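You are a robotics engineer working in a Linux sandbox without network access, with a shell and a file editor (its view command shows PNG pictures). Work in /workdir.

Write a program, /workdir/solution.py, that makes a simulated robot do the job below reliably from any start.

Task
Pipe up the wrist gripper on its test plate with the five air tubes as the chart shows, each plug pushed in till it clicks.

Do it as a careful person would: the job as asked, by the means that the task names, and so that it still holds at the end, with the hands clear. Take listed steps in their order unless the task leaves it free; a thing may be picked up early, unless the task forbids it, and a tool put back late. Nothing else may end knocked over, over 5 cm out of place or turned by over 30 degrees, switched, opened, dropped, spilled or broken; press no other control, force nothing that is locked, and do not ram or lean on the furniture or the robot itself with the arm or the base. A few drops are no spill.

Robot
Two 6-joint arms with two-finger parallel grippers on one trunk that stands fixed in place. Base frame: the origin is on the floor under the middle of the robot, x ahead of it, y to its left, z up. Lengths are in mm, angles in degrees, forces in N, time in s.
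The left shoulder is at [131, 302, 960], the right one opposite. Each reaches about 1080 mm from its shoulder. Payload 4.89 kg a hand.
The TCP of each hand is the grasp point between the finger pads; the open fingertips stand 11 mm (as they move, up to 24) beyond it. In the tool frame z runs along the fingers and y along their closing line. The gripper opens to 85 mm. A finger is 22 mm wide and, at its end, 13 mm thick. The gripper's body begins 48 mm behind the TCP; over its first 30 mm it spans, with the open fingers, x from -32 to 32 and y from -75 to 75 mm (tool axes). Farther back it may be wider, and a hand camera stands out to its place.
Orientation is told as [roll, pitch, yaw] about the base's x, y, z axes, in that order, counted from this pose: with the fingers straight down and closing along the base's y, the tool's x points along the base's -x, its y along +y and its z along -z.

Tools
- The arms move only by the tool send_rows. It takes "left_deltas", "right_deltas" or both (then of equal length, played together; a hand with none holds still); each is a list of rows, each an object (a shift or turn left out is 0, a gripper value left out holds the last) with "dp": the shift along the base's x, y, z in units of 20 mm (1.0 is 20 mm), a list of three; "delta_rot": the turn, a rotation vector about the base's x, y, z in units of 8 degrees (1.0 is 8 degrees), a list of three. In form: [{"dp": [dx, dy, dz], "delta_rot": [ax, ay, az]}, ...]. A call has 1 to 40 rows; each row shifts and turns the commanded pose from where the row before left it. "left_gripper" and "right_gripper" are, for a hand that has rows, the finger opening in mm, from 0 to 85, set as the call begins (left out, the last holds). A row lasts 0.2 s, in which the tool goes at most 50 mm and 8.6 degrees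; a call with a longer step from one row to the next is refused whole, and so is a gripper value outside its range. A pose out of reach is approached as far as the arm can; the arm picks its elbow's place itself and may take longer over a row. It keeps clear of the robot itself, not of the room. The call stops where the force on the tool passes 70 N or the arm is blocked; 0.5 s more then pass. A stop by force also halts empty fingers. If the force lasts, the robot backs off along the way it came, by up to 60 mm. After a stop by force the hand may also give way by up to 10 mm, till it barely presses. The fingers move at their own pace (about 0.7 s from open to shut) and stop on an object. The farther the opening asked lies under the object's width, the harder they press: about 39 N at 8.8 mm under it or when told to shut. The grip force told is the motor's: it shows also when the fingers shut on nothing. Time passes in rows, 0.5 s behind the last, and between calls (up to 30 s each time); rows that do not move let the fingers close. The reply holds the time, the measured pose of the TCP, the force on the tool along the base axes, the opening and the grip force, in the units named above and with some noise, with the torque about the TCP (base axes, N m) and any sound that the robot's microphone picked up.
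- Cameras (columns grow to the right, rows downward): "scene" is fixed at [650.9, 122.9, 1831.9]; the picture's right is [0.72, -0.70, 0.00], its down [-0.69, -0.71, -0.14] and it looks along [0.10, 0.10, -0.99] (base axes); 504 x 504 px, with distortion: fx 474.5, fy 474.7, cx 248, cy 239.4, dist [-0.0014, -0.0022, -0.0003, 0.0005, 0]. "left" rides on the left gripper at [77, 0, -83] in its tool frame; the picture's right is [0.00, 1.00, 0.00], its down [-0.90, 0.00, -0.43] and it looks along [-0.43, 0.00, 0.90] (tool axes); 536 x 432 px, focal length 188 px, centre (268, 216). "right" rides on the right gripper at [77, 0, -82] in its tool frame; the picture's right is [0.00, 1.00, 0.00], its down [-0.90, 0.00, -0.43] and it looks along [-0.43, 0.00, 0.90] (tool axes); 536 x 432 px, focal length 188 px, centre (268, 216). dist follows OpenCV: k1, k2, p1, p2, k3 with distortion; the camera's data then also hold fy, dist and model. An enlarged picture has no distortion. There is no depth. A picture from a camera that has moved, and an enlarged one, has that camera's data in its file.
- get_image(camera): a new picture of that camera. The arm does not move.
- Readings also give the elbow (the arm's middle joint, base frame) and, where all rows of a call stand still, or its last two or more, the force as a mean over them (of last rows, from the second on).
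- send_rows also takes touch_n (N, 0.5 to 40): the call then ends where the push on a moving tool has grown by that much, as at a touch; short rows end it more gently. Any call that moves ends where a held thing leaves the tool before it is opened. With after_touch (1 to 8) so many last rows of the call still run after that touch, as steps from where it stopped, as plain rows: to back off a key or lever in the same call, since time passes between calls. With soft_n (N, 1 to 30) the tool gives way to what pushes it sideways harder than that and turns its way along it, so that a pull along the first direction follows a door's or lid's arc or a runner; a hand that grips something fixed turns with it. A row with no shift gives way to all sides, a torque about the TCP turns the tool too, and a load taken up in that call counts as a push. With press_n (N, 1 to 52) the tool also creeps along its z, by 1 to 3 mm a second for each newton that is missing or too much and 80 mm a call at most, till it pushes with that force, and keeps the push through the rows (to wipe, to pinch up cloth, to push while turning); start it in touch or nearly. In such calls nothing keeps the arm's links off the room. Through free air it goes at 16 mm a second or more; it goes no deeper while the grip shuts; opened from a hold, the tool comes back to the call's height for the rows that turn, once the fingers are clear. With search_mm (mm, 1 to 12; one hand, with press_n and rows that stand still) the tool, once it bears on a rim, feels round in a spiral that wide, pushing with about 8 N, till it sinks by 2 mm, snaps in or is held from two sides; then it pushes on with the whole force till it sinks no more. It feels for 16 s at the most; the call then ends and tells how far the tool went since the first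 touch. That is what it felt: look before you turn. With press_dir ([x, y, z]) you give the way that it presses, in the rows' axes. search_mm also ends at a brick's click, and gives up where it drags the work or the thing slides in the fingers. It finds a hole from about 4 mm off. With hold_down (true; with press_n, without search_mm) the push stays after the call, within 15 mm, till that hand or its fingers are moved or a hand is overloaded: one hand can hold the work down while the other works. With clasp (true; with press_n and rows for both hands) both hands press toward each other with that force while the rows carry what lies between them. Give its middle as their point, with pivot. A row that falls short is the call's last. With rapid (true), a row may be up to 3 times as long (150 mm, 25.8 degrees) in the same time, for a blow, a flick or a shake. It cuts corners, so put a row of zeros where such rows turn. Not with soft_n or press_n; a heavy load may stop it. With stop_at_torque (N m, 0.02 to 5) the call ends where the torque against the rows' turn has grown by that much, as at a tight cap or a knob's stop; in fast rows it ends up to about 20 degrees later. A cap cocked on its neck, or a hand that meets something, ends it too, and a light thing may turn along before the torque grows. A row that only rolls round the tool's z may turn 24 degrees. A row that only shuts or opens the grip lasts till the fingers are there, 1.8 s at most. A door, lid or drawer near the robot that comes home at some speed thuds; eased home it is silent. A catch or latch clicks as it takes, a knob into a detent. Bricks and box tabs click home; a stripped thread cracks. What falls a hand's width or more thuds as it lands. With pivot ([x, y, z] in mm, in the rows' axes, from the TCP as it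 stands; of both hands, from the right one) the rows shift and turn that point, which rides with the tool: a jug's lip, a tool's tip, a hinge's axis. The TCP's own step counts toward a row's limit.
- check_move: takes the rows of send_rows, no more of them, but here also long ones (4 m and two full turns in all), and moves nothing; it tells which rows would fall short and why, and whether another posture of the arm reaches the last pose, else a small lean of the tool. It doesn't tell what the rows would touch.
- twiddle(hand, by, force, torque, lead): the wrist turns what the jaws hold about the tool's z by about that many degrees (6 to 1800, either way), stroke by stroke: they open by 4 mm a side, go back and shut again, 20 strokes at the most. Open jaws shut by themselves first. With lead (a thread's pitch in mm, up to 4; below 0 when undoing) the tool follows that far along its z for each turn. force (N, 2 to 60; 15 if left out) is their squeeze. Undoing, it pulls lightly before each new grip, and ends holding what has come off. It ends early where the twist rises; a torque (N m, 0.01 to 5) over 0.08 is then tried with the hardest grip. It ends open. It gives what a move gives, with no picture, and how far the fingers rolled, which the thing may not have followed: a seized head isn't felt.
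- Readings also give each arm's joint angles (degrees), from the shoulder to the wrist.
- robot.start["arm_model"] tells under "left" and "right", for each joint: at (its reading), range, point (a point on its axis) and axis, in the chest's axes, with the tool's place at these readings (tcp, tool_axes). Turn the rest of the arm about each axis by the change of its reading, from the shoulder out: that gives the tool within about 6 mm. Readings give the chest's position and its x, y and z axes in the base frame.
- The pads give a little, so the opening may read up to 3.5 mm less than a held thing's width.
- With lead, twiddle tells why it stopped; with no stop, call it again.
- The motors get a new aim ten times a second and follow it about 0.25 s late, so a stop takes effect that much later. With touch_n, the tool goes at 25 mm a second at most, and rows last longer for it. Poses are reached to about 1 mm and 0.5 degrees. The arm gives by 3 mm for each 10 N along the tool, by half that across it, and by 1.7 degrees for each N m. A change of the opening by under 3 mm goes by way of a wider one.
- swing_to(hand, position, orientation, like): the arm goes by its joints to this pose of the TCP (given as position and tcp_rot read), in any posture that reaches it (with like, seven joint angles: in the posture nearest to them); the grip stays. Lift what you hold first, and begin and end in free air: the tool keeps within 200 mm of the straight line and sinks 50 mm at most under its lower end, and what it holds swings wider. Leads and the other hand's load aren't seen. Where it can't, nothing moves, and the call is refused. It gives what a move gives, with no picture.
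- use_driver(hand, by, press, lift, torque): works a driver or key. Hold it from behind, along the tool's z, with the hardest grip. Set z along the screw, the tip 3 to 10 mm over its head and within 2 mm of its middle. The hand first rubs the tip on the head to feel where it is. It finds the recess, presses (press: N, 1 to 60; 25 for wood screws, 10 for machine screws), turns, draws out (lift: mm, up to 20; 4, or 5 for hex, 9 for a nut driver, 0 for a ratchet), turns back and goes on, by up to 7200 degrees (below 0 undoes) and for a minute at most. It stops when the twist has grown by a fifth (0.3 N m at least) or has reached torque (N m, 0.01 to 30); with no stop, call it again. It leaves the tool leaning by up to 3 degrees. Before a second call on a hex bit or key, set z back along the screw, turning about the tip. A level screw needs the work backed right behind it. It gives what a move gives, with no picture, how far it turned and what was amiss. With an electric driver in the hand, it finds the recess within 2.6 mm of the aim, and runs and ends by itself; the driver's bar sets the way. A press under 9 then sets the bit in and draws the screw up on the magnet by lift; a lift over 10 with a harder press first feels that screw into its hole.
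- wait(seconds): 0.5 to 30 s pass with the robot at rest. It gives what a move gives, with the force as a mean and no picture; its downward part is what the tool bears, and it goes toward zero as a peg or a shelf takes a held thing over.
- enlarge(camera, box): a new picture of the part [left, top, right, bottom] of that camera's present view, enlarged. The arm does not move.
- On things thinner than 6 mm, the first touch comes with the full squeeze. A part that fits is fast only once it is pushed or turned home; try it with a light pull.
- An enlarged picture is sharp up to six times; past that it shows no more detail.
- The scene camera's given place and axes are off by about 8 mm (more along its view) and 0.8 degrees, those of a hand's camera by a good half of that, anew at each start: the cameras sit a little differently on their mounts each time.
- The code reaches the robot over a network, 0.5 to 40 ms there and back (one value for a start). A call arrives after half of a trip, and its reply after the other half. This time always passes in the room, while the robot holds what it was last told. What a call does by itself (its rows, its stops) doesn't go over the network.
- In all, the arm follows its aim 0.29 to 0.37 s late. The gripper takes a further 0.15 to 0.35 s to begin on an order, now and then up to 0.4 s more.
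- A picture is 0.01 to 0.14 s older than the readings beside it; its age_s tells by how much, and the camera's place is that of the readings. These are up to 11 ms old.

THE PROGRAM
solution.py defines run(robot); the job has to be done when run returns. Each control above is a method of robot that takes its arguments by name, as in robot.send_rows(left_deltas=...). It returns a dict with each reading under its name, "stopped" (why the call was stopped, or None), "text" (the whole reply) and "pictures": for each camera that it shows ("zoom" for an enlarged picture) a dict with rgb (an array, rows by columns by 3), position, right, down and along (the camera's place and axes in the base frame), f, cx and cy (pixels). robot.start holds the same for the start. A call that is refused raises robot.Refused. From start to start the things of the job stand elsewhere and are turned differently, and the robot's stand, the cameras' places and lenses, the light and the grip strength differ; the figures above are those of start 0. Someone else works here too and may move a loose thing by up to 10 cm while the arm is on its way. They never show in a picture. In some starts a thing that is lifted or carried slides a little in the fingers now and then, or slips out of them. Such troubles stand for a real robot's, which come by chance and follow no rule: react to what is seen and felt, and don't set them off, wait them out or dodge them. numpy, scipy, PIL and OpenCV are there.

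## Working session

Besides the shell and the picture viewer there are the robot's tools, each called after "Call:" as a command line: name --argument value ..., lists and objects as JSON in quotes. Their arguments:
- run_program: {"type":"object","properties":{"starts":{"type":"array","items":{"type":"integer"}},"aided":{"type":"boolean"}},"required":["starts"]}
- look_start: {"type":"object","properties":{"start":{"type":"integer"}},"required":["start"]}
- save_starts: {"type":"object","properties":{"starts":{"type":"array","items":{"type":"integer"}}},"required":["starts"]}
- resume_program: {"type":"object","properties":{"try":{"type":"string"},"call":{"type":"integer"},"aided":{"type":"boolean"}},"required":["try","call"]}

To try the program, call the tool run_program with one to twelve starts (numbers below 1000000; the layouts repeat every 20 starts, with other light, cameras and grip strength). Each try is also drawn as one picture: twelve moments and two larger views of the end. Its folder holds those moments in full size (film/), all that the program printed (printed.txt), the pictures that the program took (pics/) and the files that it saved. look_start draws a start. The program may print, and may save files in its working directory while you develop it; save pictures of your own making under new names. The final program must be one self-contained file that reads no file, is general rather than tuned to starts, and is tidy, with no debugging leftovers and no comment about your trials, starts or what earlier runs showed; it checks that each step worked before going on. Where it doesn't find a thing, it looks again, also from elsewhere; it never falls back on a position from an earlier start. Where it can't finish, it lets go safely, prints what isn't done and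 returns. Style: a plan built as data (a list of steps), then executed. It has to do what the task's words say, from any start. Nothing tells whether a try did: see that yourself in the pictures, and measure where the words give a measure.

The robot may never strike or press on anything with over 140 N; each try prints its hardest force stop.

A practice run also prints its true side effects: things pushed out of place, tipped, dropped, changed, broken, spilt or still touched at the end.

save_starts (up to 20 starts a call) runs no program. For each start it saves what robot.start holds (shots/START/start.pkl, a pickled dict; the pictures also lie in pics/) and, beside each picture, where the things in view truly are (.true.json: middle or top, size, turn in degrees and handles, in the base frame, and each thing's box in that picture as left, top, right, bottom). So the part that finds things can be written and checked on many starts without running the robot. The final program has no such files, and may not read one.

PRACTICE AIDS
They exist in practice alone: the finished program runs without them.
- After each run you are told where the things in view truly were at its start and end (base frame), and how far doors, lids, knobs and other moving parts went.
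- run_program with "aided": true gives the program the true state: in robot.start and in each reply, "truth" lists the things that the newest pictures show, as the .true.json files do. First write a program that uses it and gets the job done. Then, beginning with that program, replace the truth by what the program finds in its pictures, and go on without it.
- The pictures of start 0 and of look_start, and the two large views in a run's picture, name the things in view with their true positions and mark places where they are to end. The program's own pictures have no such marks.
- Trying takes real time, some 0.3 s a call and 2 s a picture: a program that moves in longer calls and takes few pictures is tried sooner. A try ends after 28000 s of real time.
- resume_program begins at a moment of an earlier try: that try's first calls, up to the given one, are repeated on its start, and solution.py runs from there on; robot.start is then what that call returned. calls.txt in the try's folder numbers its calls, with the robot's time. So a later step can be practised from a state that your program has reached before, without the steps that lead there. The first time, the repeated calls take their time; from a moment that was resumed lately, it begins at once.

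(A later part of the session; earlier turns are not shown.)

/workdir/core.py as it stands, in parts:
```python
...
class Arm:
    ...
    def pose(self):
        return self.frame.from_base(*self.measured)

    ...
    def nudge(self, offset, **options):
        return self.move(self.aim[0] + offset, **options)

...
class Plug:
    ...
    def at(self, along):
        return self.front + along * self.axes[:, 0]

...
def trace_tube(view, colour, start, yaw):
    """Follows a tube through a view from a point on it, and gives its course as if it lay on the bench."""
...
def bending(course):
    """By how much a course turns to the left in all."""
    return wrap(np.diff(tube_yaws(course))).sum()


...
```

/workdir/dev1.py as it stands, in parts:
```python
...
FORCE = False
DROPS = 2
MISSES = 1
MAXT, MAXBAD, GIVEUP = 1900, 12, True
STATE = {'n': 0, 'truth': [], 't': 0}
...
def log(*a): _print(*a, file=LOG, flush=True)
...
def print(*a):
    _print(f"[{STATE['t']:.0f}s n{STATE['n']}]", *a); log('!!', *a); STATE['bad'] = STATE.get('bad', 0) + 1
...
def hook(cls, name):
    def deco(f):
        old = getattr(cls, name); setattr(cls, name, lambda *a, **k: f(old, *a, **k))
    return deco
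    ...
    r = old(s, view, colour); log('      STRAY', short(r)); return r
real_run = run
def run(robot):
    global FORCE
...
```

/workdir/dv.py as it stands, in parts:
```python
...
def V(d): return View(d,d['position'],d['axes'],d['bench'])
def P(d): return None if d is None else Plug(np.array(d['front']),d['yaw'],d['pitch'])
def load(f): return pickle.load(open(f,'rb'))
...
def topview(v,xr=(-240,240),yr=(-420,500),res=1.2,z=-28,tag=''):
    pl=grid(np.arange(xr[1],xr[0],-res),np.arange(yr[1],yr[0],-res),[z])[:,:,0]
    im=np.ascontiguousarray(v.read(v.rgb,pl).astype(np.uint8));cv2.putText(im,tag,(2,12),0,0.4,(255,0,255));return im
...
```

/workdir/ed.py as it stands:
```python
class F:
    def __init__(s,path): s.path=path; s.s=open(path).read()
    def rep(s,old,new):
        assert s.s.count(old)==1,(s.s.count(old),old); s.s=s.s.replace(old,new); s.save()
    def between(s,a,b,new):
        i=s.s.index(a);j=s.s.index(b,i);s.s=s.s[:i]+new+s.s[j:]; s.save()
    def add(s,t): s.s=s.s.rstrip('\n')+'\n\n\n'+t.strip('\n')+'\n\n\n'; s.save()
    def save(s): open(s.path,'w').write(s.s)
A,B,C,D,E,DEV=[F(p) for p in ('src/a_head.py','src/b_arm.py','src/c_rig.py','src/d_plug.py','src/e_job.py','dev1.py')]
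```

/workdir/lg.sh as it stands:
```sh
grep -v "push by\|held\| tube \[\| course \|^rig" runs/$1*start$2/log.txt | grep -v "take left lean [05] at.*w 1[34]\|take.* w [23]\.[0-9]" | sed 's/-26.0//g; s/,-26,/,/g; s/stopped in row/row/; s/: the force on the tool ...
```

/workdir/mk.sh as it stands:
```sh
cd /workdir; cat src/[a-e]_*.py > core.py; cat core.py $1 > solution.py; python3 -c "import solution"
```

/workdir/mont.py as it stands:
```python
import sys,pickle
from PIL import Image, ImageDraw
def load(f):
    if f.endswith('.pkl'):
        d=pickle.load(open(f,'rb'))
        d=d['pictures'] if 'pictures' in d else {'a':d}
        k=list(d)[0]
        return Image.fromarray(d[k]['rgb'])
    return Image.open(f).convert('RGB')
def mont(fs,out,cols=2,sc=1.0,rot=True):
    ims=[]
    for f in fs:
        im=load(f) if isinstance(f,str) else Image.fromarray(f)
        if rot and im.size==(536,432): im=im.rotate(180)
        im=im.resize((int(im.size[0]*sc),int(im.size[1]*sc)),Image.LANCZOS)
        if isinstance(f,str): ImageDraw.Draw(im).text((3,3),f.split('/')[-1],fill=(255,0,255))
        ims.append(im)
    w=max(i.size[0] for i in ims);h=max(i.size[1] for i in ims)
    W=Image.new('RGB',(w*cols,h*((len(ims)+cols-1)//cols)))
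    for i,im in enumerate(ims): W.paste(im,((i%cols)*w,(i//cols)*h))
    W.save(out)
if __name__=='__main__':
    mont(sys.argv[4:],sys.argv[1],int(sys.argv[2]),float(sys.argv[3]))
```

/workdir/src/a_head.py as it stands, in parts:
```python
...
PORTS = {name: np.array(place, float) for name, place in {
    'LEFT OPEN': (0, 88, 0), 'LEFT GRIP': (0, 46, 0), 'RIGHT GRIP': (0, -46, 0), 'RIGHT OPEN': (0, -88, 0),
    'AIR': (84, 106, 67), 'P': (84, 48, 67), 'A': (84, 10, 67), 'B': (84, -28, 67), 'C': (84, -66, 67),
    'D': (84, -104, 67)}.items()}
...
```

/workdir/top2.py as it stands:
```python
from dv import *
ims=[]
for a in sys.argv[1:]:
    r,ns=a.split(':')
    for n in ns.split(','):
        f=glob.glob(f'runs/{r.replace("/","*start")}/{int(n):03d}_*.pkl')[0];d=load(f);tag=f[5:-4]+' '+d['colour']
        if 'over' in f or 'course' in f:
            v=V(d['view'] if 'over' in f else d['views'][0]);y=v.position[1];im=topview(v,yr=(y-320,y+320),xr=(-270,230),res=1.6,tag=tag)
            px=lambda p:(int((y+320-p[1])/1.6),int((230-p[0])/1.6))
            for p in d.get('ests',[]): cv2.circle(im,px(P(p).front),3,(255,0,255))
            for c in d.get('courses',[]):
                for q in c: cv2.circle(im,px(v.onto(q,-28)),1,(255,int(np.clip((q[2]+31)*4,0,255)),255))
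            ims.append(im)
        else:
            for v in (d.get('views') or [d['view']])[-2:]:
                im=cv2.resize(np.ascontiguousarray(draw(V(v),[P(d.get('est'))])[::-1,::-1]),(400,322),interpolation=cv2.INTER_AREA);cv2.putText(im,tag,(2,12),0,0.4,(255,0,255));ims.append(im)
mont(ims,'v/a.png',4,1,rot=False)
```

```bash
cd /workdir && cat > p12.py <<'EOF'
from ed import *
DEV.rep("DROPS = 2\nMISSES = 1\n","DROPS = 0\nMISSES = 0\nTUGS = 1\n")
DEV.rep("real_run = run\n", '''@hook(Job, 'attempt')
def _(old, s, what, action, *a):
    def traced(*a):
        try: return action(*a)
        except Trouble: raise
        except Exception:
            import traceback; log('CRASH', traceback.format_exc()); raise
    return old(s, what, traced, *a)
@hook(Job, 'push')
def _(old, s, port, depth):
    old(s, port, depth)
    if 'tugs' not in STATE: STATE['tugs'] = list(STATE['rng'].choice(list(PORTS), TUGS, replace=False, p=np.array([3] * 4 + [1] * 6) / 18))
    if port in STATE['tugs'] and port in s.clicked:
        STATE['tugs'].remove(port); a = s.left; x = a.pose[0][0]
        a.nudge(-3.4 * X, step=1, rest=1); log('      TUG', port, a.pose[0][0] - x, a.force)
@hook(Job, 'press')
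def _(old, s, port, gap):
    log('      PRESS', port, gap); return old(s, port, gap)
real_run = run
''')
EOF
python3 p12.py && sh mk.sh dev1.py; rm -f log.txt
```

```text
(no output)
```

Call:
run_program --starts '[200,201,202,203,204,205,206,207,208,209,210,211]' --aided true

```text
start 200: the program ran to its end; ended at 800 s after 481 calls; force stops 0; side effects: none; picture: runs/038_start200/film.png
truly, at the start (base frame, mm): blue air tube middle [732.0, 520.0, 743.0]; blue tube plug middle [818.0, 548.0, 747.0], turned -84.0 degrees; blue tube plug middle [822.0, 510.0, 747.0], turned -84.0 degrees; red air tube middle [864.0, 475.0, 743.0]; red tube plug middle [988.0, 495.0, 747.0], turned -90.0 degrees; red tube plug middle [988.0, 457.0, 747.0], turned -90.0 degrees; yellow air tube middle [725.0, 432.0, 743.0]; yellow tube plug middle [847.0, 403.0, 747.0], turned -112.0 degrees; yellow tube plug middle [833.0, 367.0, 747.0], turned -112.0 degrees; green air tube middle [860.0, -14.0, 745.0]; green tube plug middle [981.0, 19.0, 747.0], turned -87.0 degrees; green tube plug middle [995.0, -24.0, 747.0], turned -87.0 degrees; black air tube middle [878.0, -56.0, 744.0]; black tube plug middle [1011.0, -96.0, 747.0], turned -114.0 degrees; black tube plug middle [986.0, -130.0, 747.0], turned -109.0 degrees; white element middle [725.0, -265.0, 776.0], turned -90.0 degrees
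truly, at the end (base frame, mm): blue air tube middle [812.0, 253.0, 822.0]; blue tube plug middle [892.0, 228.0, 840.0], turned -90.0 degrees; blue tube plug middle [892.0, 286.0, 840.0], turned -90.0 degrees; red air tube middle [757.0, 213.0, 777.0]; red tube plug middle [892.0, 190.0, 840.0], turned -90.0 degrees; red tube plug middle [808.0, 134.0, 773.0], turned -90.0 degrees; yellow air tube middle [768.0, 178.0, 772.0]; yellow tube plug middle [892.0, 152.0, 840.0], turned -90.0 degrees; yellow tube plug middle [807.0, 91.0, 773.0], turned -89.0 degrees; green air tube middle [759.0, 142.0, 797.0]; green tube plug middle [892.0, 114.0, 840.0], turned -90.0 degrees; green tube plug middle [807.0, 225.0, 773.0], turned -89.0 degrees; black air tube middle [747.0, 144.0, 795.0]; black tube plug middle [808.0, 268.0, 773.0], turned -90.0 degrees; black tube plug middle [892.0, 76.0, 840.0], turned -89.0 degrees; star knob middle [745.0, -380.0, 887.0], turned -90.0 degrees
[220s n14] Taking the green tube: the fingers met something on the way down.
clicked 10 heard 10 real 1326 cpu 76

start 201: the program ran to its end; ended at 578 s after 375 calls; force stops 0; side effects: none; picture: runs/038_start201/film.png
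truly, at the start (base frame, mm): blue air tube middle [913.0, 427.0, 743.0]; blue tube plug middle [1004.0, 435.0, 747.0], turned -97.0 degrees; blue tube plug middle [999.0, 397.0, 747.0], turned -97.0 degrees; red air tube middle [773.0, 419.0, 743.0]; red tube plug middle [888.0, 472.0, 747.0], turned -73.0 degrees; red tube plug middle [897.0, 435.0, 747.0], turned -82.0 degrees; yellow air tube middle [763.0, 366.0, 744.0]; yellow tube plug middle [887.0, 379.0, 747.0], turned -88.0 degrees; yellow tube plug middle [888.0, 352.0, 747.0], turned -90.0 degrees; green air tube middle [658.0, 48.0, 744.0]; green tube plug middle [777.0, -8.0, 747.0], turned -124.0 degrees; green tube plug middle [755.0, -37.0, 747.0], turned -122.0 degrees; black air tube middle [714.0, -4.0, 743.0]; black tube plug middle [835.0, -68.0, 747.0], turned -128.0 degrees; black tube plug middle [810.0, -97.0, 747.0], turned -120.0 degrees; knurled collet nut middle [680.0, 704.0, 753.0], turned 180.0 degrees
truly, at the end (base frame, mm): blue air tube middle [813.0, 253.0, 819.0]; blue tube plug middle [892.0, 228.0, 840.0], turned -90.0 degrees; blue tube plug middle [892.0, 286.0, 840.0], turned -90.0 degrees; red air tube middle [754.0, 208.0, 777.0]; red tube plug middle [892.0, 190.0, 840.0], turned -90.0 degrees; red tube plug middle [808.0, 134.0, 773.0], turned -90.0 degrees; yellow air tube middle [755.0, 168.0, 776.0]; yellow tube plug middle [892.0, 152.0, 840.0], turned -90.0 degrees; yellow tube plug middle [808.0, 92.0, 773.0], turned -90.0 degrees; green air tube middle [744.0, 131.0, 777.0]; green tube plug middle [808.0, 226.0, 773.0], turned -90.0 degrees; green tube plug middle [892.0, 114.0, 840.0], turned -90.0 degrees; black air tube middle [739.0, 143.0, 776.0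]; black tube plug middle [808.0, 268.0, 773.0], turned -90.0 degrees; black tube plug middle [892.0, 76.0, 840.0], turned -90.0 degrees; star knob middle [745.0, -380.0, 887.0], turned -90.0 degrees
clicked 10 heard 10 real 984 cpu 44

start 202: the program ran to its end; ended at 627 s after 386 calls; force stops 0; side effects: none; picture: runs/038_start202/film.png
truly, at the start (base frame, mm): blue air tube middle [689.0, 491.0, 743.0]; blue tube plug middle [765.0, 541.0, 747.0], turned -69.0 degrees; blue tube plug middle [779.0, 505.0, 747.0], turned -69.0 degrees; red air tube middle [836.0, 453.0, 743.0]; red tube plug middle [958.0, 483.0, 747.0], turned -85.0 degrees; red tube plug middle [961.0, 445.0, 747.0], turned -85.0 degrees; yellow air tube middle [762.0, 379.0, 743.0]; yellow tube plug middle [886.0, 401.0, 747.0], turned -89.0 degrees; yellow tube plug middle [887.0, 363.0, 747.0], turned -89.0 degrees; green air tube middle [857.0, -47.0, 743.0]; green tube plug middle [983.0, -13.0, 747.0], turned -83.0 degrees; green tube plug middle [988.0, -51.0, 747.0], turned -83.0 degrees; black air tube middle [708.0, -112.0, 743.0]; black tube plug middle [840.0, -87.0, 747.0], turned -88.0 degrees; black tube plug middle [844.0, -116.0, 747.0], turned -84.0 degrees; white element middle [725.0, -265.0, 776.0], turned -90.0 degrees
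truly, at the end (base frame, mm): blue air tube middle [812.0, 253.0, 823.0]; blue tube plug middle [892.0, 228.0, 840.0], turned -90.0 degrees; blue tube plug middle [892.0, 286.0, 840.0], turned -90.0 degrees; red air tube middle [754.0, 208.0, 777.0]; red tube plug middle [892.0, 190.0, 840.0], turned -90.0 degrees; red tube plug middle [808.0, 134.0, 773.0], turned -90.0 degrees; yellow air tube middle [754.0, 167.0, 776.0]; yellow tube plug middle [892.0, 152.0, 840.0], turned -90.0 degrees; yellow tube plug middle [808.0, 92.0, 773.0], turned -90.0 degrees; green air tube middle [744.0, 132.0, 776.0]; green tube plug middle [808.0, 226.0, 773.0], turned -90.0 degrees; green tube plug middle [892.0, 114.0, 840.0], turned -90.0 degrees; black air tube middle [739.0, 143.0, 775.0]; black tube plug middle [808.0, 268.0, 773.0], turned -90.0 degrees; black tube plug middle [892.0, 76.0, 840.0], turned -90.0 degrees; star knob middle [745.0, -380.0, 887.0], turned -90.0 degrees
clicked 10 heard 10 real 986 cpu 46

start 203: the program ran to its end; ended at 636 s after 400 calls; force stops 0; side effects: none; picture: runs/038_start203/film.png
truly, at the start (base frame, mm): blue air tube middle [882.0, 495.0, 743.0]; blue tube plug middle [969.0, 469.0, 747.0], turned -118.0 degrees; blue tube plug middle [951.0, 436.0, 747.0], turned -118.0 degrees; red air tube middle [844.0, 409.0, 743.0]; red tube plug middle [959.0, 389.0, 747.0], turned -92.0 degrees; red tube plug middle [958.0, 351.0, 747.0], turned -92.0 degrees; yellow air tube middle [708.0, 354.0, 743.0]; yellow tube plug middle [828.0, 393.0, 747.0], turned -80.0 degrees; yellow tube plug middle [834.0, 356.0, 747.0], turned -80.0 degrees; green air tube middle [682.0, -86.0, 743.0]; green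 tube plug middle [783.0, -4.0, 747.0], turned -59.0 degrees; green tube plug middle [803.0, -37.0, 747.0], turned -59.0 degrees; black air tube middle [806.0, -192.0, 743.0]; black tube plug middle [910.0, -114.0, 747.0], turned -62.0 degrees; black tube plug middle [928.0, -147.0, 747.0], turned -62.0 degrees; star knob middle [745.0, -380.0, 887.0], turned -90.0 degrees
truly, at the end (base frame, mm): blue air tube middle [812.0, 253.0, 822.0]; blue tube plug middle [892.0, 228.0, 840.0], turned -90.0 degrees; blue tube plug middle [892.0, 286.0, 840.0], turned -90.0 degrees; red air tube middle [771.0, 227.0, 779.0]; red tube plug middle [892.0, 190.0, 840.0], turned -90.0 degrees; red tube plug middle [808.0, 134.0, 773.0], turned -90.0 degrees; yellow air tube middle [753.0, 166.0, 775.0]; yellow tube plug middle [892.0, 152.0, 840.0], turned -90.0 degrees; yellow tube plug middle [808.0, 92.0, 773.0], turned -90.0 degrees; green air tube middle [744.0, 132.0, 776.0]; green tube plug middle [808.0, 226.0, 773.0], turned -90.0 degrees; green tube plug middle [892.0, 114.0, 840.0], turned -90.0 degrees; black air tube middle [736.0, 148.0, 774.0]; black tube plug middle [808.0, 268.0, 773.0], turned -90.0 degrees; black tube plug middle [892.0, 76.0, 840.0], turned -90.0 degrees; white element middle [725.0, -265.0, 776.0], turned -90.0 degrees
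clicked 10 heard 10 real 1020 cpu 50

start 204: the program ran to its end; ended at 680 s after 436 calls; force stops 0; side effects: none; picture: runs/038_start204/film.png
truly, at the start (base frame, mm): blue air tube middle [914.0, 458.0, 743.0]; blue tube plug middle [999.0, 488.0, 747.0], turned -83.0 degrees; blue tube plug middle [1004.0, 450.0, 747.0], turned -83.0 degrees; red air tube middle [639.0, 481.0, 742.0]; red tube plug middle [763.0, 463.0, 747.0], turned -107.0 degrees; red tube plug middle [752.0, 427.0, 747.0], turned -107.0 degrees; yellow air tube middle [822.0, 394.0, 743.0]; yellow tube plug middle [941.0, 433.0, 747.0], turned -80.0 degrees; yellow tube plug middle [948.0, 396.0, 747.0], turned -80.0 degrees; green air tube middle [858.0, -49.0, 743.0]; green tube plug middle [981.0, -5.0, 747.0], turned -79.0 degrees; green tube plug middle [988.0, -42.0, 747.0], turned -79.0 degrees; black air tube middle [749.0, -108.0, 743.0]; black tube plug middle [884.0, -105.0, 747.0], turned -97.0 degrees; black tube plug middle [880.0, -143.0, 747.0], turned -97.0 degrees; white element middle [725.0, -265.0, 776.0], turned -90.0 degrees
truly, at the end (base frame, mm): blue air tube middle [813.0, 253.0, 820.0]; blue tube plug middle [892.0, 228.0, 840.0], turned -90.0 degrees; blue tube plug middle [892.0, 286.0, 840.0], turned -90.0 degrees; red air tube middle [752.0, 205.0, 777.0]; red tube plug middle [892.0, 190.0, 840.0], turned -90.0 degrees; red tube plug middle [808.0, 134.0, 773.0], turned -90.0 degrees; yellow air tube middle [747.0, 154.0, 774.0]; yellow tube plug middle [892.0, 152.0, 840.0], turned -90.0 degrees; yellow tube plug middle [808.0, 92.0, 773.0], turned -90.0 degrees; green air tube middle [744.0, 131.0, 776.0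]; green tube plug middle [808.0, 226.0, 773.0], turned -90.0 degrees; green tube plug middle [892.0, 114.0, 840.0], turned -90.0 degrees; black air tube middle [738.0, 143.0, 776.0]; black tube plug middle [808.0, 268.0, 773.0], turned -90.0 degrees; black tube plug middle [892.0, 76.0, 840.0], turned -90.0 degrees; star knob middle [745.0, -380.0, 887.0], turned -90.0 degrees
[562s n39] The blue tube to AIR: the plug slipped out of the fingers.
clicked 10 heard 10 real 1026 cpu 53

start 205: the program ran to its end; ended at 838 s after 513 calls; force stops 0; side effects: none; picture: runs/038_start205/film.png
truly, at the start (base frame, mm): blue air tube middle [799.0, 549.0, 743.0]; blue tube plug middle [889.0, 561.0, 747.0], turned -95.0 degrees; blue tube plug middle [885.0, 523.0, 747.0], turned -95.0 degrees; red air tube middle [834.0, 391.0, 743.0]; red tube plug middle [959.0, 405.0, 747.0], turned -93.0 degrees; red tube plug middle [957.0, 367.0, 747.0], turned -93.0 degrees; yellow air tube middle [699.0, 327.0, 743.0]; yellow tube plug middle [808.0, 389.0, 747.0], turned -67.0 degrees; yellow tube plug middle [822.0, 354.0, 747.0], turned -69.0 degrees; green air tube middle [665.0, 33.0, 743.0]; green tube plug middle [794.0, 14.0, 747.0], turned -107.0 degrees; green tube plug middle [783.0, -23.0, 747.0], turned -107.0 degrees; black air tube middle [877.0, -166.0, 743.0]; black tube plug middle [994.0, -98.0, 747.0], turned -68.0 degrees; black tube plug middle [1009.0, -133.0, 747.0], turned -68.0 degrees; white element middle [725.0, -265.0, 776.0], turned -90.0 degrees
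truly, at the end (base frame, mm): blue air tube middle [811.0, 253.0, 823.0]; blue tube plug middle [892.0, 228.0, 840.0], turned -90.0 degrees; blue tube plug middle [892.0, 286.0, 840.0], turned -90.0 degrees; red air tube middle [774.0, 230.0, 779.0]; red tube plug middle [892.0, 190.0, 840.0], turned -90.0 degrees; red tube plug middle [808.0, 134.0, 773.0], turned -91.0 degrees; yellow air tube middle [756.0, 172.0, 775.0]; yellow tube plug middle [892.0, 152.0, 840.0], turned -90.0 degrees; yellow tube plug middle [808.0, 92.0, 773.0], turned -90.0 degrees; green air tube middle [744.0, 130.0, 776.0]; green tube plug middle [808.0, 226.0, 773.0], turned -90.0 degrees; green tube plug middle [892.0, 114.0, 840.0], turned -90.0 degrees; black air tube middle [739.0, 142.0, 776.0]; black tube plug middle [808.0, 268.0, 773.0], turned -90.0 degrees; black tube plug middle [892.0, 76.0, 840.0], turned -90.0 degrees; star knob middle [745.0, -380.0, 887.0], turned -90.0 degrees
clicked 10 heard 10 real 1334 cpu 79

start 206: the program ran to its end; ended at 723 s after 459 calls; force stops 0; side effects: none; picture: runs/038_start206/film.png
truly, at the start (base frame, mm): blue air tube middle [885.0, 565.0, 743.0]; blue tube plug middle [975.0, 577.0, 747.0], turned -95.0 degrees; blue tube plug middle [972.0, 539.0, 747.0], turned -95.0 degrees; red air tube middle [855.0, 511.0, 743.0]; red tube plug middle [977.0, 478.0, 747.0], turned -114.0 degrees; red tube plug middle [961.0, 443.0, 747.0], turned -114.0 degrees; yellow air tube middle [718.0, 415.0, 743.0]; yellow tube plug middle [841.0, 442.0, 747.0], turned -86.0 degrees; yellow tube plug middle [843.0, 404.0, 747.0], turned -86.0 degrees; green air tube middle [635.0, 178.0, 742.0]; green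 tube plug middle [762.0, 148.0, 747.0], turned -112.0 degrees; green tube plug middle [748.0, 112.0, 747.0], turned -112.0 degrees; black air tube middle [895.0, -92.0, 743.0]; black tube plug middle [1015.0, -29.0, 747.0], turned -70.0 degrees; black tube plug middle [1028.0, -64.0, 747.0], turned -70.0 degrees; white element middle [725.0, -215.0, 776.0], turned -90.0 degrees
truly, at the end (base frame, mm): blue air tube middle [811.0, 303.0, 824.0]; blue tube plug middle [892.0, 278.0, 840.0], turned -90.0 degrees; blue tube plug middle [892.0, 336.0, 840.0], turned -90.0 degrees; red air tube middle [753.0, 257.0, 777.0]; red tube plug middle [892.0, 240.0, 840.0], turned -90.0 degrees; red tube plug middle [808.0, 184.0, 773.0], turned -90.0 degrees; yellow air tube middle [755.0, 218.0, 775.0]; yellow tube plug middle [892.0, 202.0, 840.0], turned -90.0 degrees; yellow tube plug middle [808.0, 142.0, 773.0], turned -90.0 degrees; green air tube middle [744.0, 180.0, 776.0]; green tube plug middle [808.0, 276.0, 773.0], turned -90.0 degrees; green tube plug middle [892.0, 164.0, 840.0], turned -90.0 degrees; black air tube middle [739.0, 193.0, 776.0]; black tube plug middle [808.0, 318.0, 773.0], turned -90.0 degrees; black tube plug middle [892.0, 126.0, 840.0], turned -90.0 degrees; filter canister middle [745.0, -330.0, 827.0], turned -90.0 degrees
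[598s n39] The blue tube to AIR: the plug slipped out of the fingers.
clicked 10 heard 10 real 1102 cpu 50

start 207: the program ran to its end; ended at 700 s after 441 calls; force stops 0; side effects: none; picture: runs/038_start207/film.png
truly, at the start (base frame, mm): blue air tube middle [750.0, 544.0, 743.0]; blue tube plug middle [838.0, 564.0, 747.0], turned -89.0 degrees; blue tube plug middle [839.0, 526.0, 747.0], turned -89.0 degrees; red air tube middle [861.0, 418.0, 743.0]; red tube plug middle [970.0, 394.0, 747.0], turned -88.0 degrees; red tube plug middle [971.0, 356.0, 747.0], turned -88.0 degrees; yellow air tube middle [761.0, 387.0, 743.0]; yellow tube plug middle [886.0, 390.0, 747.0], turned -97.0 degrees; yellow tube plug middle [882.0, 352.0, 747.0], turned -97.0 degrees; green air tube middle [827.0, -34.0, 743.0]; green tube plug middle [953.0, 0.0, 747.0], turned -83.0 degrees; green tube plug middle [958.0, -38.0, 747.0], turned -83.0 degrees; black air tube middle [755.0, -195.0, 743.0]; black tube plug middle [861.0, -114.0, 747.0], turned -54.0 degrees; black tube plug middle [883.0, -145.0, 747.0], turned -54.0 degrees; knurled collet nut middle [680.0, 704.0, 753.0], turned 180.0 degrees
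truly, at the end (base frame, mm): blue air tube middle [812.0, 253.0, 823.0]; blue tube plug middle [892.0, 228.0, 840.0], turned -90.0 degrees; blue tube plug middle [892.0, 286.0, 840.0], turned -90.0 degrees; red air tube middle [776.0, 232.0, 780.0]; red tube plug middle [892.0, 190.0, 840.0], turned -90.0 degrees; red tube plug middle [808.0, 134.0, 773.0], turned -90.0 degrees; yellow air tube middle [753.0, 165.0, 774.0]; yellow tube plug middle [892.0, 152.0, 840.0], turned -90.0 degrees; yellow tube plug middle [808.0, 92.0, 773.0], turned -90.0 degrees; green air tube middle [744.0, 131.0, 776.0]; green tube plug middle [808.0, 226.0, 773.0], turned -90.0 degrees; green tube plug middle [892.0, 114.0, 840.0], turned -90.0 degrees; black air tube middle [738.0, 148.0, 776.0]; black tube plug middle [808.0, 268.0, 773.0], turned -90.0 degrees; black tube plug middle [892.0, 76.0, 840.0], turned -90.0 degrees; filter canister middle [745.0, -380.0, 827.0], turned -90.0 degrees
clicked 10 heard 10 real 1098 cpu 57

start 208: the program ran to its end; ended at 833 s after 517 calls; force stops 0; side effects: none; picture: runs/038_start208/film.png
truly, at the start (base frame, mm): blue air tube middle [924.0, 448.0, 744.0]; blue tube plug middle [1007.0, 469.0, 747.0], turned -78.0 degrees; blue tube plug middle [1015.0, 431.0, 747.0], turned -78.0 degrees; red air tube middle [803.0, 480.0, 743.0]; red tube plug middle [927.0, 504.0, 747.0], turned -88.0 degrees; red tube plug middle [928.0, 466.0, 747.0], turned -88.0 degrees; yellow air tube middle [783.0, 354.0, 743.0]; yellow tube plug middle [899.0, 401.0, 747.0], turned -76.0 degrees; yellow tube plug middle [908.0, 365.0, 747.0], turned -76.0 degrees; green air tube middle [864.0, 11.0, 743.0];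 green tube plug middle [996.0, 17.0, 747.0], turned -104.0 degrees; green tube plug middle [987.0, -19.0, 747.0], turned -104.0 degrees; black air tube middle [805.0, -163.0, 743.0]; black tube plug middle [922.0, -95.0, 747.0], turned -68.0 degrees; black tube plug middle [937.0, -130.0, 747.0], turned -68.0 degrees; star knob middle [745.0, -380.0, 887.0], turned -90.0 degrees
truly, at the end (base frame, mm): blue air tube middle [818.0, 262.0, 827.0]; blue tube plug middle [891.0, 286.0, 840.0], turned 89.0 degrees; blue tube plug middle [813.0, 320.0, 760.0], turned 88.0 degrees; red air tube middle [769.0, 228.0, 777.0]; red tube plug middle [892.0, 190.0, 840.0], turned -90.0 degrees; red tube plug middle [808.0, 134.0, 773.0], turned -91.0 degrees; yellow air tube middle [755.0, 168.0, 775.0]; yellow tube plug middle [892.0, 152.0, 840.0], turned -90.0 degrees; yellow tube plug middle [808.0, 92.0, 773.0], turned -90.0 degrees; green air tube middle [748.0, 124.0, 776.0]; green tube plug middle [808.0, 226.0, 773.0], turned -90.0 degrees; green tube plug middle [892.0, 114.0, 840.0], turned -90.0 degrees; black air tube middle [739.0, 144.0, 775.0]; black tube plug middle [808.0, 268.0, 773.0], turned -90.0 degrees; black tube plug middle [892.0, 76.0, 840.0], turned -90.0 degrees; white element middle [725.0, -265.0, 776.0], turned -90.0 degrees
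[267s n16] The yellow tube to B: the hand was stopped on its way.
[759s n61] Taking the blue tube: the tube is no longer there.
[781s n66] Taking the blue tube: the tube is no longer there.
[833s n76] blue P no blue plug could be taken
ABORT
clicked 9 heard 9 real 1326 cpu 70

start 209: the program ran to its end; ended at 604 s after 369 calls; force stops 0; side effects: none; picture: runs/038_start209/film.png
truly, at the start (base frame, mm): blue air tube middle [886.0, 549.0, 743.0]; blue tube plug middle [976.0, 534.0, 747.0], turned -111.0 degrees; blue tube plug middle [962.0, 499.0, 747.0], turned -111.0 degrees; red air tube middle [746.0, 460.0, 743.0]; red tube plug middle [871.0, 471.0, 747.0], turned -94.0 degrees; red tube plug middle [868.0, 433.0, 747.0], turned -94.0 degrees; yellow air tube middle [674.0, 319.0, 743.0]; yellow tube plug middle [774.0, 395.0, 747.0], turned -61.0 degrees; yellow tube plug middle [792.0, 362.0, 747.0], turned -61.0 degrees; green air tube middle [664.0, -35.0, 744.0]; green tube plug middle [791.0, -5.0, 747.0], turned -85.0 degrees; green tube plug middle [794.0, -42.0, 747.0], turned -85.0 degrees; black air tube middle [814.0, -49.0, 743.0]; black tube plug middle [949.0, -35.0, 747.0], turned -92.0 degrees; black tube plug middle [948.0, -73.0, 747.0], turned -92.0 degrees; knurled collet nut middle [680.0, 704.0, 753.0], turned 180.0 degrees
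truly, at the end (base frame, mm): blue air tube middle [812.0, 252.0, 823.0]; blue tube plug middle [892.0, 228.0, 840.0], turned -90.0 degrees; blue tube plug middle [892.0, 286.0, 840.0], turned -90.0 degrees; red air tube middle [754.0, 208.0, 777.0]; red tube plug middle [892.0, 190.0, 840.0], turned -90.0 degrees; red tube plug middle [808.0, 134.0, 773.0], turned -90.0 degrees; yellow air tube middle [755.0, 167.0, 776.0]; yellow tube plug middle [892.0, 152.0, 840.0], turned -90.0 degrees; yellow tube plug middle [808.0, 92.0, 773.0], turned -90.0 degrees; green air tube middle [745.0, 130.0, 776.0]; green tube plug middle [808.0, 226.0, 773.0], turned -90.0 degrees; green tube plug middle [892.0, 114.0, 840.0], turned -90.0 degrees; black air tube middle [739.0, 143.0, 775.0]; black tube plug middle [808.0, 268.0, 773.0], turned -90.0 degrees; black tube plug middle [892.0, 76.0, 840.0], turned -90.0 degrees; star knob middle [745.0, -380.0, 887.0], turned -90.0 degrees
clicked 10 heard 10 real 966 cpu 45

start 210: the program ran to its end; ended at 781 s after 479 calls; force stops 0; side effects: none; picture: runs/038_start210/film.png
truly, at the start (base frame, mm): blue air tube middle [692.0, 520.0, 743.0]; blue tube plug middle [780.0, 543.0, 747.0], turned -87.0 degrees; blue tube plug middle [781.0, 505.0, 747.0], turned -87.0 degrees; red air tube middle [770.0, 451.0, 743.0]; red tube plug middle [892.0, 479.0, 747.0], turned -86.0 degrees; red tube plug middle [895.0, 441.0, 747.0], turned -86.0 degrees; yellow air tube middle [883.0, 350.0, 743.0]; yellow tube plug middle [1001.0, 361.0, 747.0], turned -81.0 degrees; yellow tube plug middle [1007.0, 324.0, 747.0], turned -81.0 degrees; green air tube middle [644.0, 162.0, 743.0]; green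 tube plug middle [766.0, 117.0, 747.0], turned -118.0 degrees; green tube plug middle [748.0, 83.0, 747.0], turned -118.0 degrees; black air tube middle [838.0, -43.0, 743.0]; black tube plug middle [973.0, -58.0, 747.0], turned -105.0 degrees; black tube plug middle [964.0, -95.0, 747.0], turned -105.0 degrees; white element middle [725.0, -265.0, 776.0], turned -90.0 degrees
truly, at the end (base frame, mm): blue air tube middle [812.0, 252.0, 822.0]; blue tube plug middle [892.0, 228.0, 840.0], turned -90.0 degrees; blue tube plug middle [892.0, 286.0, 840.0], turned -90.0 degrees; red air tube middle [754.0, 208.0, 777.0]; red tube plug middle [892.0, 190.0, 840.0], turned -90.0 degrees; red tube plug middle [808.0, 134.0, 773.0], turned -90.0 degrees; yellow air tube middle [774.0, 188.0, 774.0]; yellow tube plug middle [892.0, 152.0, 840.0], turned -90.0 degrees; yellow tube plug middle [808.0, 92.0, 773.0], turned -90.0 degrees; green air tube middle [745.0, 130.0, 776.0]; green tube plug middle [808.0, 226.0, 773.0], turned -90.0 degrees; green tube plug middle [892.0, 114.0, 840.0], turned -91.0 degrees; black air tube middle [739.0, 143.0, 775.0]; black tube plug middle [808.0, 268.0, 773.0], turned -90.0 degrees; black tube plug middle [892.0, 76.0, 840.0], turned -90.0 degrees; star knob middle [745.0, -380.0, 887.0], turned -90.0 degrees
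[488s n34] Taking the black tube: the hand does not get at the plug.
clicked 10 heard 10 real 1215 cpu 62

start 211: the program ran to its end; ended at 1105 s after 695 calls; force stops 0; side effects: none; picture: runs/038_start211/film.png
truly, at the start (base frame, mm): blue air tube middle [881.0, 504.0, 743.0]; blue tube plug middle [965.0, 532.0, 747.0], turned -76.0 degrees; blue tube plug middle [974.0, 495.0, 747.0], turned -76.0 degrees; red air tube middle [776.0, 456.0, 743.0]; red tube plug middle [901.0, 479.0, 747.0], turned -89.0 degrees; red tube plug middle [900.0, 441.0, 747.0], turned -92.0 degrees; yellow air tube middle [832.0, 429.0, 744.0]; yellow tube plug middle [954.0, 401.0, 747.0], turned -111.0 degrees; yellow tube plug middle [939.0, 361.0, 747.0], turned -116.0 degrees; green air tube middle [668.0, -57.0, 743.0]; green tube plug middle [774.0, 18.0, 747.0], turned -63.0 degrees; green tube plug middle [791.0, -16.0, 747.0], turned -63.0 degrees; black air tube middle [796.0, -44.0, 743.0]; black tube plug middle [928.0, -23.0, 747.0], turned -88.0 degrees; black tube plug middle [929.0, -61.0, 747.0], turned -88.0 degrees; knurled collet nut middle [680.0, 704.0, 753.0], turned 180.0 degrees
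truly, at the end (base frame, mm): blue air tube middle [812.0, 253.0, 822.0]; blue tube plug middle [892.0, 228.0, 840.0], turned -90.0 degrees; blue tube plug middle [892.0, 286.0, 840.0], turned -90.0 degrees; red air tube middle [764.0, 219.0, 777.0]; red tube plug middle [892.0, 190.0, 840.0], turned -90.0 degrees; red tube plug middle [807.0, 134.0, 773.0], turned -91.0 degrees; yellow air tube middle [754.0, 169.0, 775.0]; yellow tube plug middle [892.0, 152.0, 840.0], turned -90.0 degrees; yellow tube plug middle [808.0, 92.0, 773.0], turned -90.0 degrees; green air tube middle [744.0, 131.0, 776.0]; green tube plug middle [808.0, 226.0, 773.0], turned -90.0 degrees; green tube plug middle [892.0, 114.0, 840.0], turned -90.0 degrees; black air tube middle [747.0, 150.0, 785.0]; black tube plug middle [892.0, 76.0, 840.0], turned 90.0 degrees; black tube plug middle [808.0, 268.0, 773.0], turned 90.0 degrees; star knob middle [745.0, -380.0, 887.0], turned -90.0 degrees
[429s n40] Taking the yellow tube: the fingers met something on the way down.
[764s n84] Taking the black tube: the hand does not get at the plug.
[775s n86] Taking the black tube: the hand does not get at the plug.
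[869s n95] Taking the black tube: the tube is no longer there.
clicked 10 heard 10 real 1834 cpu 122
```

```bash
cd /workdir && grep -h "TUG\|PRESS\|CRASH" runs/038*/log.txt | cut -c1-100; for s in 204 206; do echo == $s; sh lg.sh 038 $s | sed -n '/^blue AIR/,$p' | head -14; done; echo == 208; sh lg.sh 038 208 | sed -n '/^blue AIR/,$p'
```

```text
      TUG P -0.1999996919762168 [-1.9 -1.8 -0.2]
      TUG RIGHT OPEN -0.09987605608482042 [-3.2  2.1  0. ]
      TUG RIGHT GRIP -0.19999985462674275 [-3.6  1.1  0.6]
      TUG LEFT OPEN -0.29994621484049055 [-2.9 -0.6  0.8]
      TUG LEFT OPEN -0.0999996697833847 [-3.7 -1.3 -2.3]
      TUG RIGHT GRIP -0.2001824801645249 [-4.4 -0.2 -1.5]
      TUG RIGHT GRIP -0.10006727650358371 [-5.2 -2.3 -0.8]
      TUG C -0.09999993806584939 [-1.6  2.2 -1.7]
      TUG RIGHT GRIP -0.19999956277776398 [-1.9  3.5 -2.2]
      TUG LEFT OPEN -0.09999997977062769 [-0.9 -2.7 -0.6]
      TUG RIGHT OPEN -0.09999951156623688 [-2.   0.3  0.8]
      TUG LEFT GRIP -0.20003096877481674 [-2.9 -0.8 -0.6]
== 204
blue AIR t 540.9 call 341
 38 over (198,269,y0,s1.05) (195,313,y15,s1.05) | true (190,310,y7) (195,272,y7)
 39 close (195.1,272.1,) y7 p0.0 | true (195.4,271.5,) y7 p0.0 crowd 0.000
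 take left lean 10 at [176.4 269.8 -7. ] err [ 0.1 -0.2 0. ] w 14.1 slack 3.1
!! The blue tube to AIR: the plug slipped out of the fingers.
blue AIR t 565.0 call 359
 40 over (194,309,y0,s1.07) (200,268,y0,s1.03) | true (190,311,y6) (196,272,y7)
 41 close (196.9,271.6,) y7 p0.0 | true (196.4,271.5,) y7 p0.0 crowd 0.000
 take left lean 10 at [178.2 269.3 -7. ] err [-0.5 0.1 0. ] w 14.2 slack 3.1
blue P t 618.3 call 393
 43 over (-13,247,y75,s1.04) | true (-10,246,y68)
 44 close (-10.3,246.2,) y68 p0.0 | true (-10.4,246.5,) y68 p0.0 crowd 0.000
 46 gaps {'LEFT OPEN': -0.6, 'LEFT GRIP': 0.2, 'RIGHT GRIP': -0.1, 'RIGHT OPEN': -0.1}
 47 gaps {'AIR': -0.5, 'P': -0.7, 'A': -0.1, 'B': 0.3, 'C': -0.1, 'D': -0.4}
== 206
blue AIR t 574.0 call 361
 38 over (166,310,y0,s1.15) (171,347,y0,s1.14) | true (167,347,y-5) (164,309,y-5)
 39 close (163.3,308.8,) y-5 p0.0 | true (164.0,308.7,) y-5 p0.0 crowd 0.000
 heard: thud
!! The blue tube to AIR: the plug slipped out of the fingers.
blue AIR t 599.7 call 378
 40 over (168,344,y0,s1.20) (162,296,y0,s1.08) | true (165,343,y-2) (159,294,y-7)
 41 close (158.7,294.2,-24.6) y-7 p0.0 | true (158.9,294.4,) y-7 p0.0 crowd 0.003
blue P t 654.5 call 413
 43 over (-19,236,y75,s1.12) | true (-17,236,y72)
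 44 close (-17.9,236.3,) y72 p0.0 | true (-17.5,235.9,) y72 p0.0 crowd 0.000
 46 gaps {'LEFT OPEN': -0.8, 'LEFT GRIP': -0.0, 'RIGHT GRIP': -0.3, 'RIGHT OPEN': -0.0}
 47 gaps {'AIR': -0.8, 'P': -1.2, 'A': -0.2, 'B': 0.2, 'C': 0.1, 'D': -0.2}
== 208
blue AIR t 672.9 call 411
 50 over (-50,406,y0,s1.20) (-47,362,y-30,s1.18) | true (-68,406,y177) (-62,371,y147)
 51 close (-52.4,405.3,) y-3 p0.0 | true (-51.9,405.1,-26.1) y-3 p0.0 crowd 0.060
blue P t 724.6 call 445
 53 over | true (18,145,-18,y94)
 54 over | true (18,145,-18,y94)
 55 over | true (18,145,-18,y94)
 STRAY (-8,133,24,y120,s1.07)
 56 close None | true (18.1,144.5,-18.3) y94 p-40.0 
 57 over | true (18,145,-18,y94)
 58 over | true (18,145,-18,y94)
 59 over | true (18,145,-18,y94)
 STRAY (-10,135,24,y120,s1.09)
 pull 1800 blue left cost 756 [ 8.3 101.6 25. ] -> [-21. 301.1] twist 14 lift 65 plug (-26,284,y103)
!! Taking the blue tube: the tube is no longer there.
 62 over | true (18,145,-18,y94)
 63 over | true (18,145,-18,y94)
 64 over | true (18,145,-18,y94)
 STRAY (-10,135,24,y120,s1.08)
 pull 1800 blue left cost 898 [ 8.3 101.6 25. ] -> [-40.6 294.9] twist 15 lift 65 plug (-40,282,y108)
!! Taking the blue tube: the tube is no longer there.
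 67 over | true (18,145,-18,y94)
 68 over | true (18,145,-18,y94)
 69 over | true (18,145,-18,y94)
 STRAY (-10,135,24,y120,s1.09)
 pull 900 blue left cost 1055 [-2.9 83.4 47. ] -> [ -1.8 288.5] twist 43 lift 15 plug (-32,237,y113)
 take left lean 0 at [-1.2 82.5 44.6] err [ 0.3 0.4 -0.1] w 4.1 slack 26.0
 STOP 813.1 call 503 row 4 (left hand)
 72 over | true (-6,141,-20,y178)
 73 over | true (-6,141,-20,y178)
 74 over | true (-6,141,-20,y178)
 STRAY 
 75 over | true (-6,141,-20,y178)
 76 over | true (-6,141,-20,y178)
!! blue P no blue plug could be taken
```

```bash
cd /workdir && sh lg.sh 038 208 | grep "blue" | head; python3 top2.py 038/208:50,53,55,72 037/193:51,54 038/204:40,43
```

```text
 covering ['blue']
 pull 2065 blue left cost 58 [ 98.2 245.9 -31. ] -> [-147.5 406.5] twist -11 lift 205 plug (-23,390,-29,y-1)
blue AIR t 672.9 call 411
blue P t 724.6 call 445
 pull 1800 blue left cost 756 [ 8.3 101.6 25. ] -> [-21. 301.1] twist 14 lift 65 plug (-26,284,y103)
!! Taking the blue tube: the tube is no longer there.
 pull 1800 blue left cost 898 [ 8.3 101.6 25. ] -> [-40.6 294.9] twist 15 lift 65 plug (-40,282,y108)
!! Taking the blue tube: the tube is no longer there.
 pull 900 blue left cost 1055 [-2.9 83.4 47. ] -> [ -1.8 288.5] twist 43 lift 15 plug (-32,237,y113)
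!! blue P no blue plug could be taken
```

View /workdir/v/a.png

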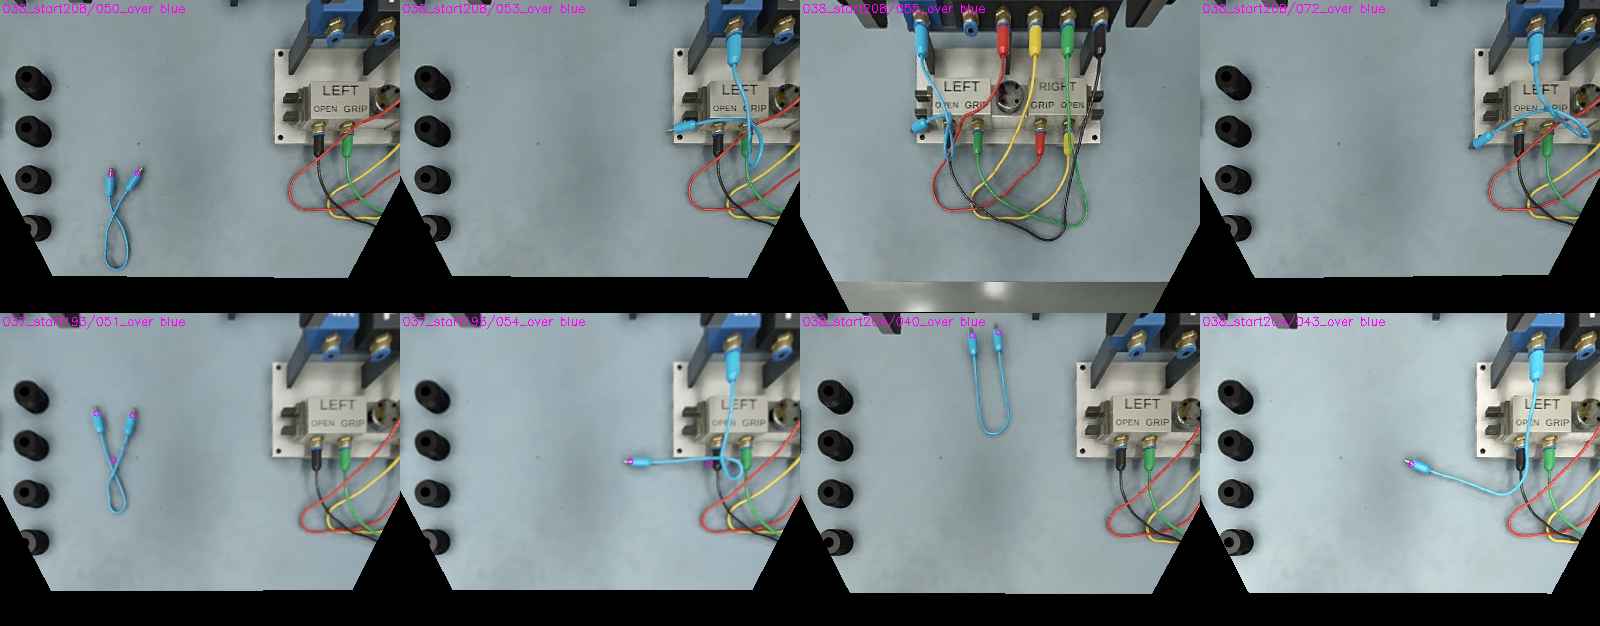

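```bash
cd /workdir && cat dv.py | head -40; cat > q1.py <<'EOF'
from dv import *
ims=[]
for r,n in (('038_start208',50),('037_start193',51)):
    d=load(glob.glob(f'runs/{r}/{n:03d}_*.pkl')[0]);v=V(d['view']);p=P(d['ests'][0]).at(-70)
    ims.append(topview(v,yr=(p[1]-100,p[1]+100),xr=(p[0]-110,p[0]+110),res=0.5,tag=r))
    for q in d['ests'][:2]:
        q=P(q);leg=trace_tube(v,'blue',q.at(-31),q.yaw+180);print(r,q.front,len(leg),bending(leg[:26]),bending(leg))
    d=load(glob.glob(f'runs/{r}/{n+1:03d}_*.pkl')[0])
    ims.append(cv2.resize(np.ascontiguousarray(V(d['views'][0]).rgb.astype(np.uint8)[::-1,::-1]),(400,440)))
mont(ims,'v/a.png',4,1,rot=False)
EOF
python3 q1.py
```

```text
from core import *
import pickle,glob,sys
from mont import mont
np.set_printoptions(precision=1,suppress=True,linewidth=200)
def V(d): return View(d,d['position'],d['axes'],d['bench'])
def P(d): return None if d is None else Plug(np.array(d['front']),d['yaw'],d['pitch'])
def load(f): return pickle.load(open(f,'rb'))
def fmt(p): return 'None' if p is None else f'({p.front[0]:.1f},{p.front[1]:.1f},{p.front[2]:.1f}) y{p.yaw:.0f} p{p.pitch:.1f}'
def topview(v,xr=(-240,240),yr=(-420,500),res=1.2,z=-28,tag=''):
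    pl=grid(np.arange(xr[1],xr[0],-res),np.arange(yr[1],yr[0],-res),[z])[:,:,0]
    im=np.ascontiguousarray(v.read(v.rgb,pl).astype(np.uint8));cv2.putText(im,tag,(2,12),0,0.4,(255,0,255));return im
def draw(v,plugs,circles=(BARREL,STEM),sc=1):
    im=cv2.resize(v.rgb.astype(np.uint8),None,fx=sc,fy=sc,interpolation=cv2.INTER_CUBIC)
    for p,col in zip(plugs,[(255,0,255),(255,255,255),(0,255,0),(255,128,0)]*9):
        if p is None: continue
        for c in circles:
            for u,w in v.project(p.front+outline(v,p,c,50)[0]@p.axes.T): cv2.circle(im,(int(round((u+.5)*sc-.5)),int(round((w+.5)*sc-.5))),0,col)
    return im
if __name__=='__main__':
    ims=[]
    for f in sys.argv[2:]:
        f=glob.glob(f'runs/{sys.argv[1]}*/{int(f):03d}_*.pkl')[0];d=load(f);tag=f.split('/')[-1]+' '+d['colour']
        if 'over' in f:
            v=V(d['view']);y=v.position[1];ims.append(topview(v,yr=(y-320,y+320),tag=tag))
        else:
            for v in d.get('views') or [d['view']]:
                im=np.ascontiguousarray(draw(V(v),[P(d.get('est'))])[::-1,::-1]);cv2.putText(im,tag,(2,12),0,0.4,(255,0,255));ims.append(im)
    mont(ims,'v/a.png',3,1,rot=False)
038_start208 [-49.5 406.2 -26. ] 39 -190.00000000000009 -219.99999999999994
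038_start208 [-46.8 361.9 -26. ] 39 219.99999999999972 170.00000000000009
037_start193 [ 65.5 366.4 -26. ] 39 -190.00000000000026 -165.0000000000001
037_start193 [ 68.5 424.4 -26. ] 39 -220.00000000000014 -174.99999999999997
```

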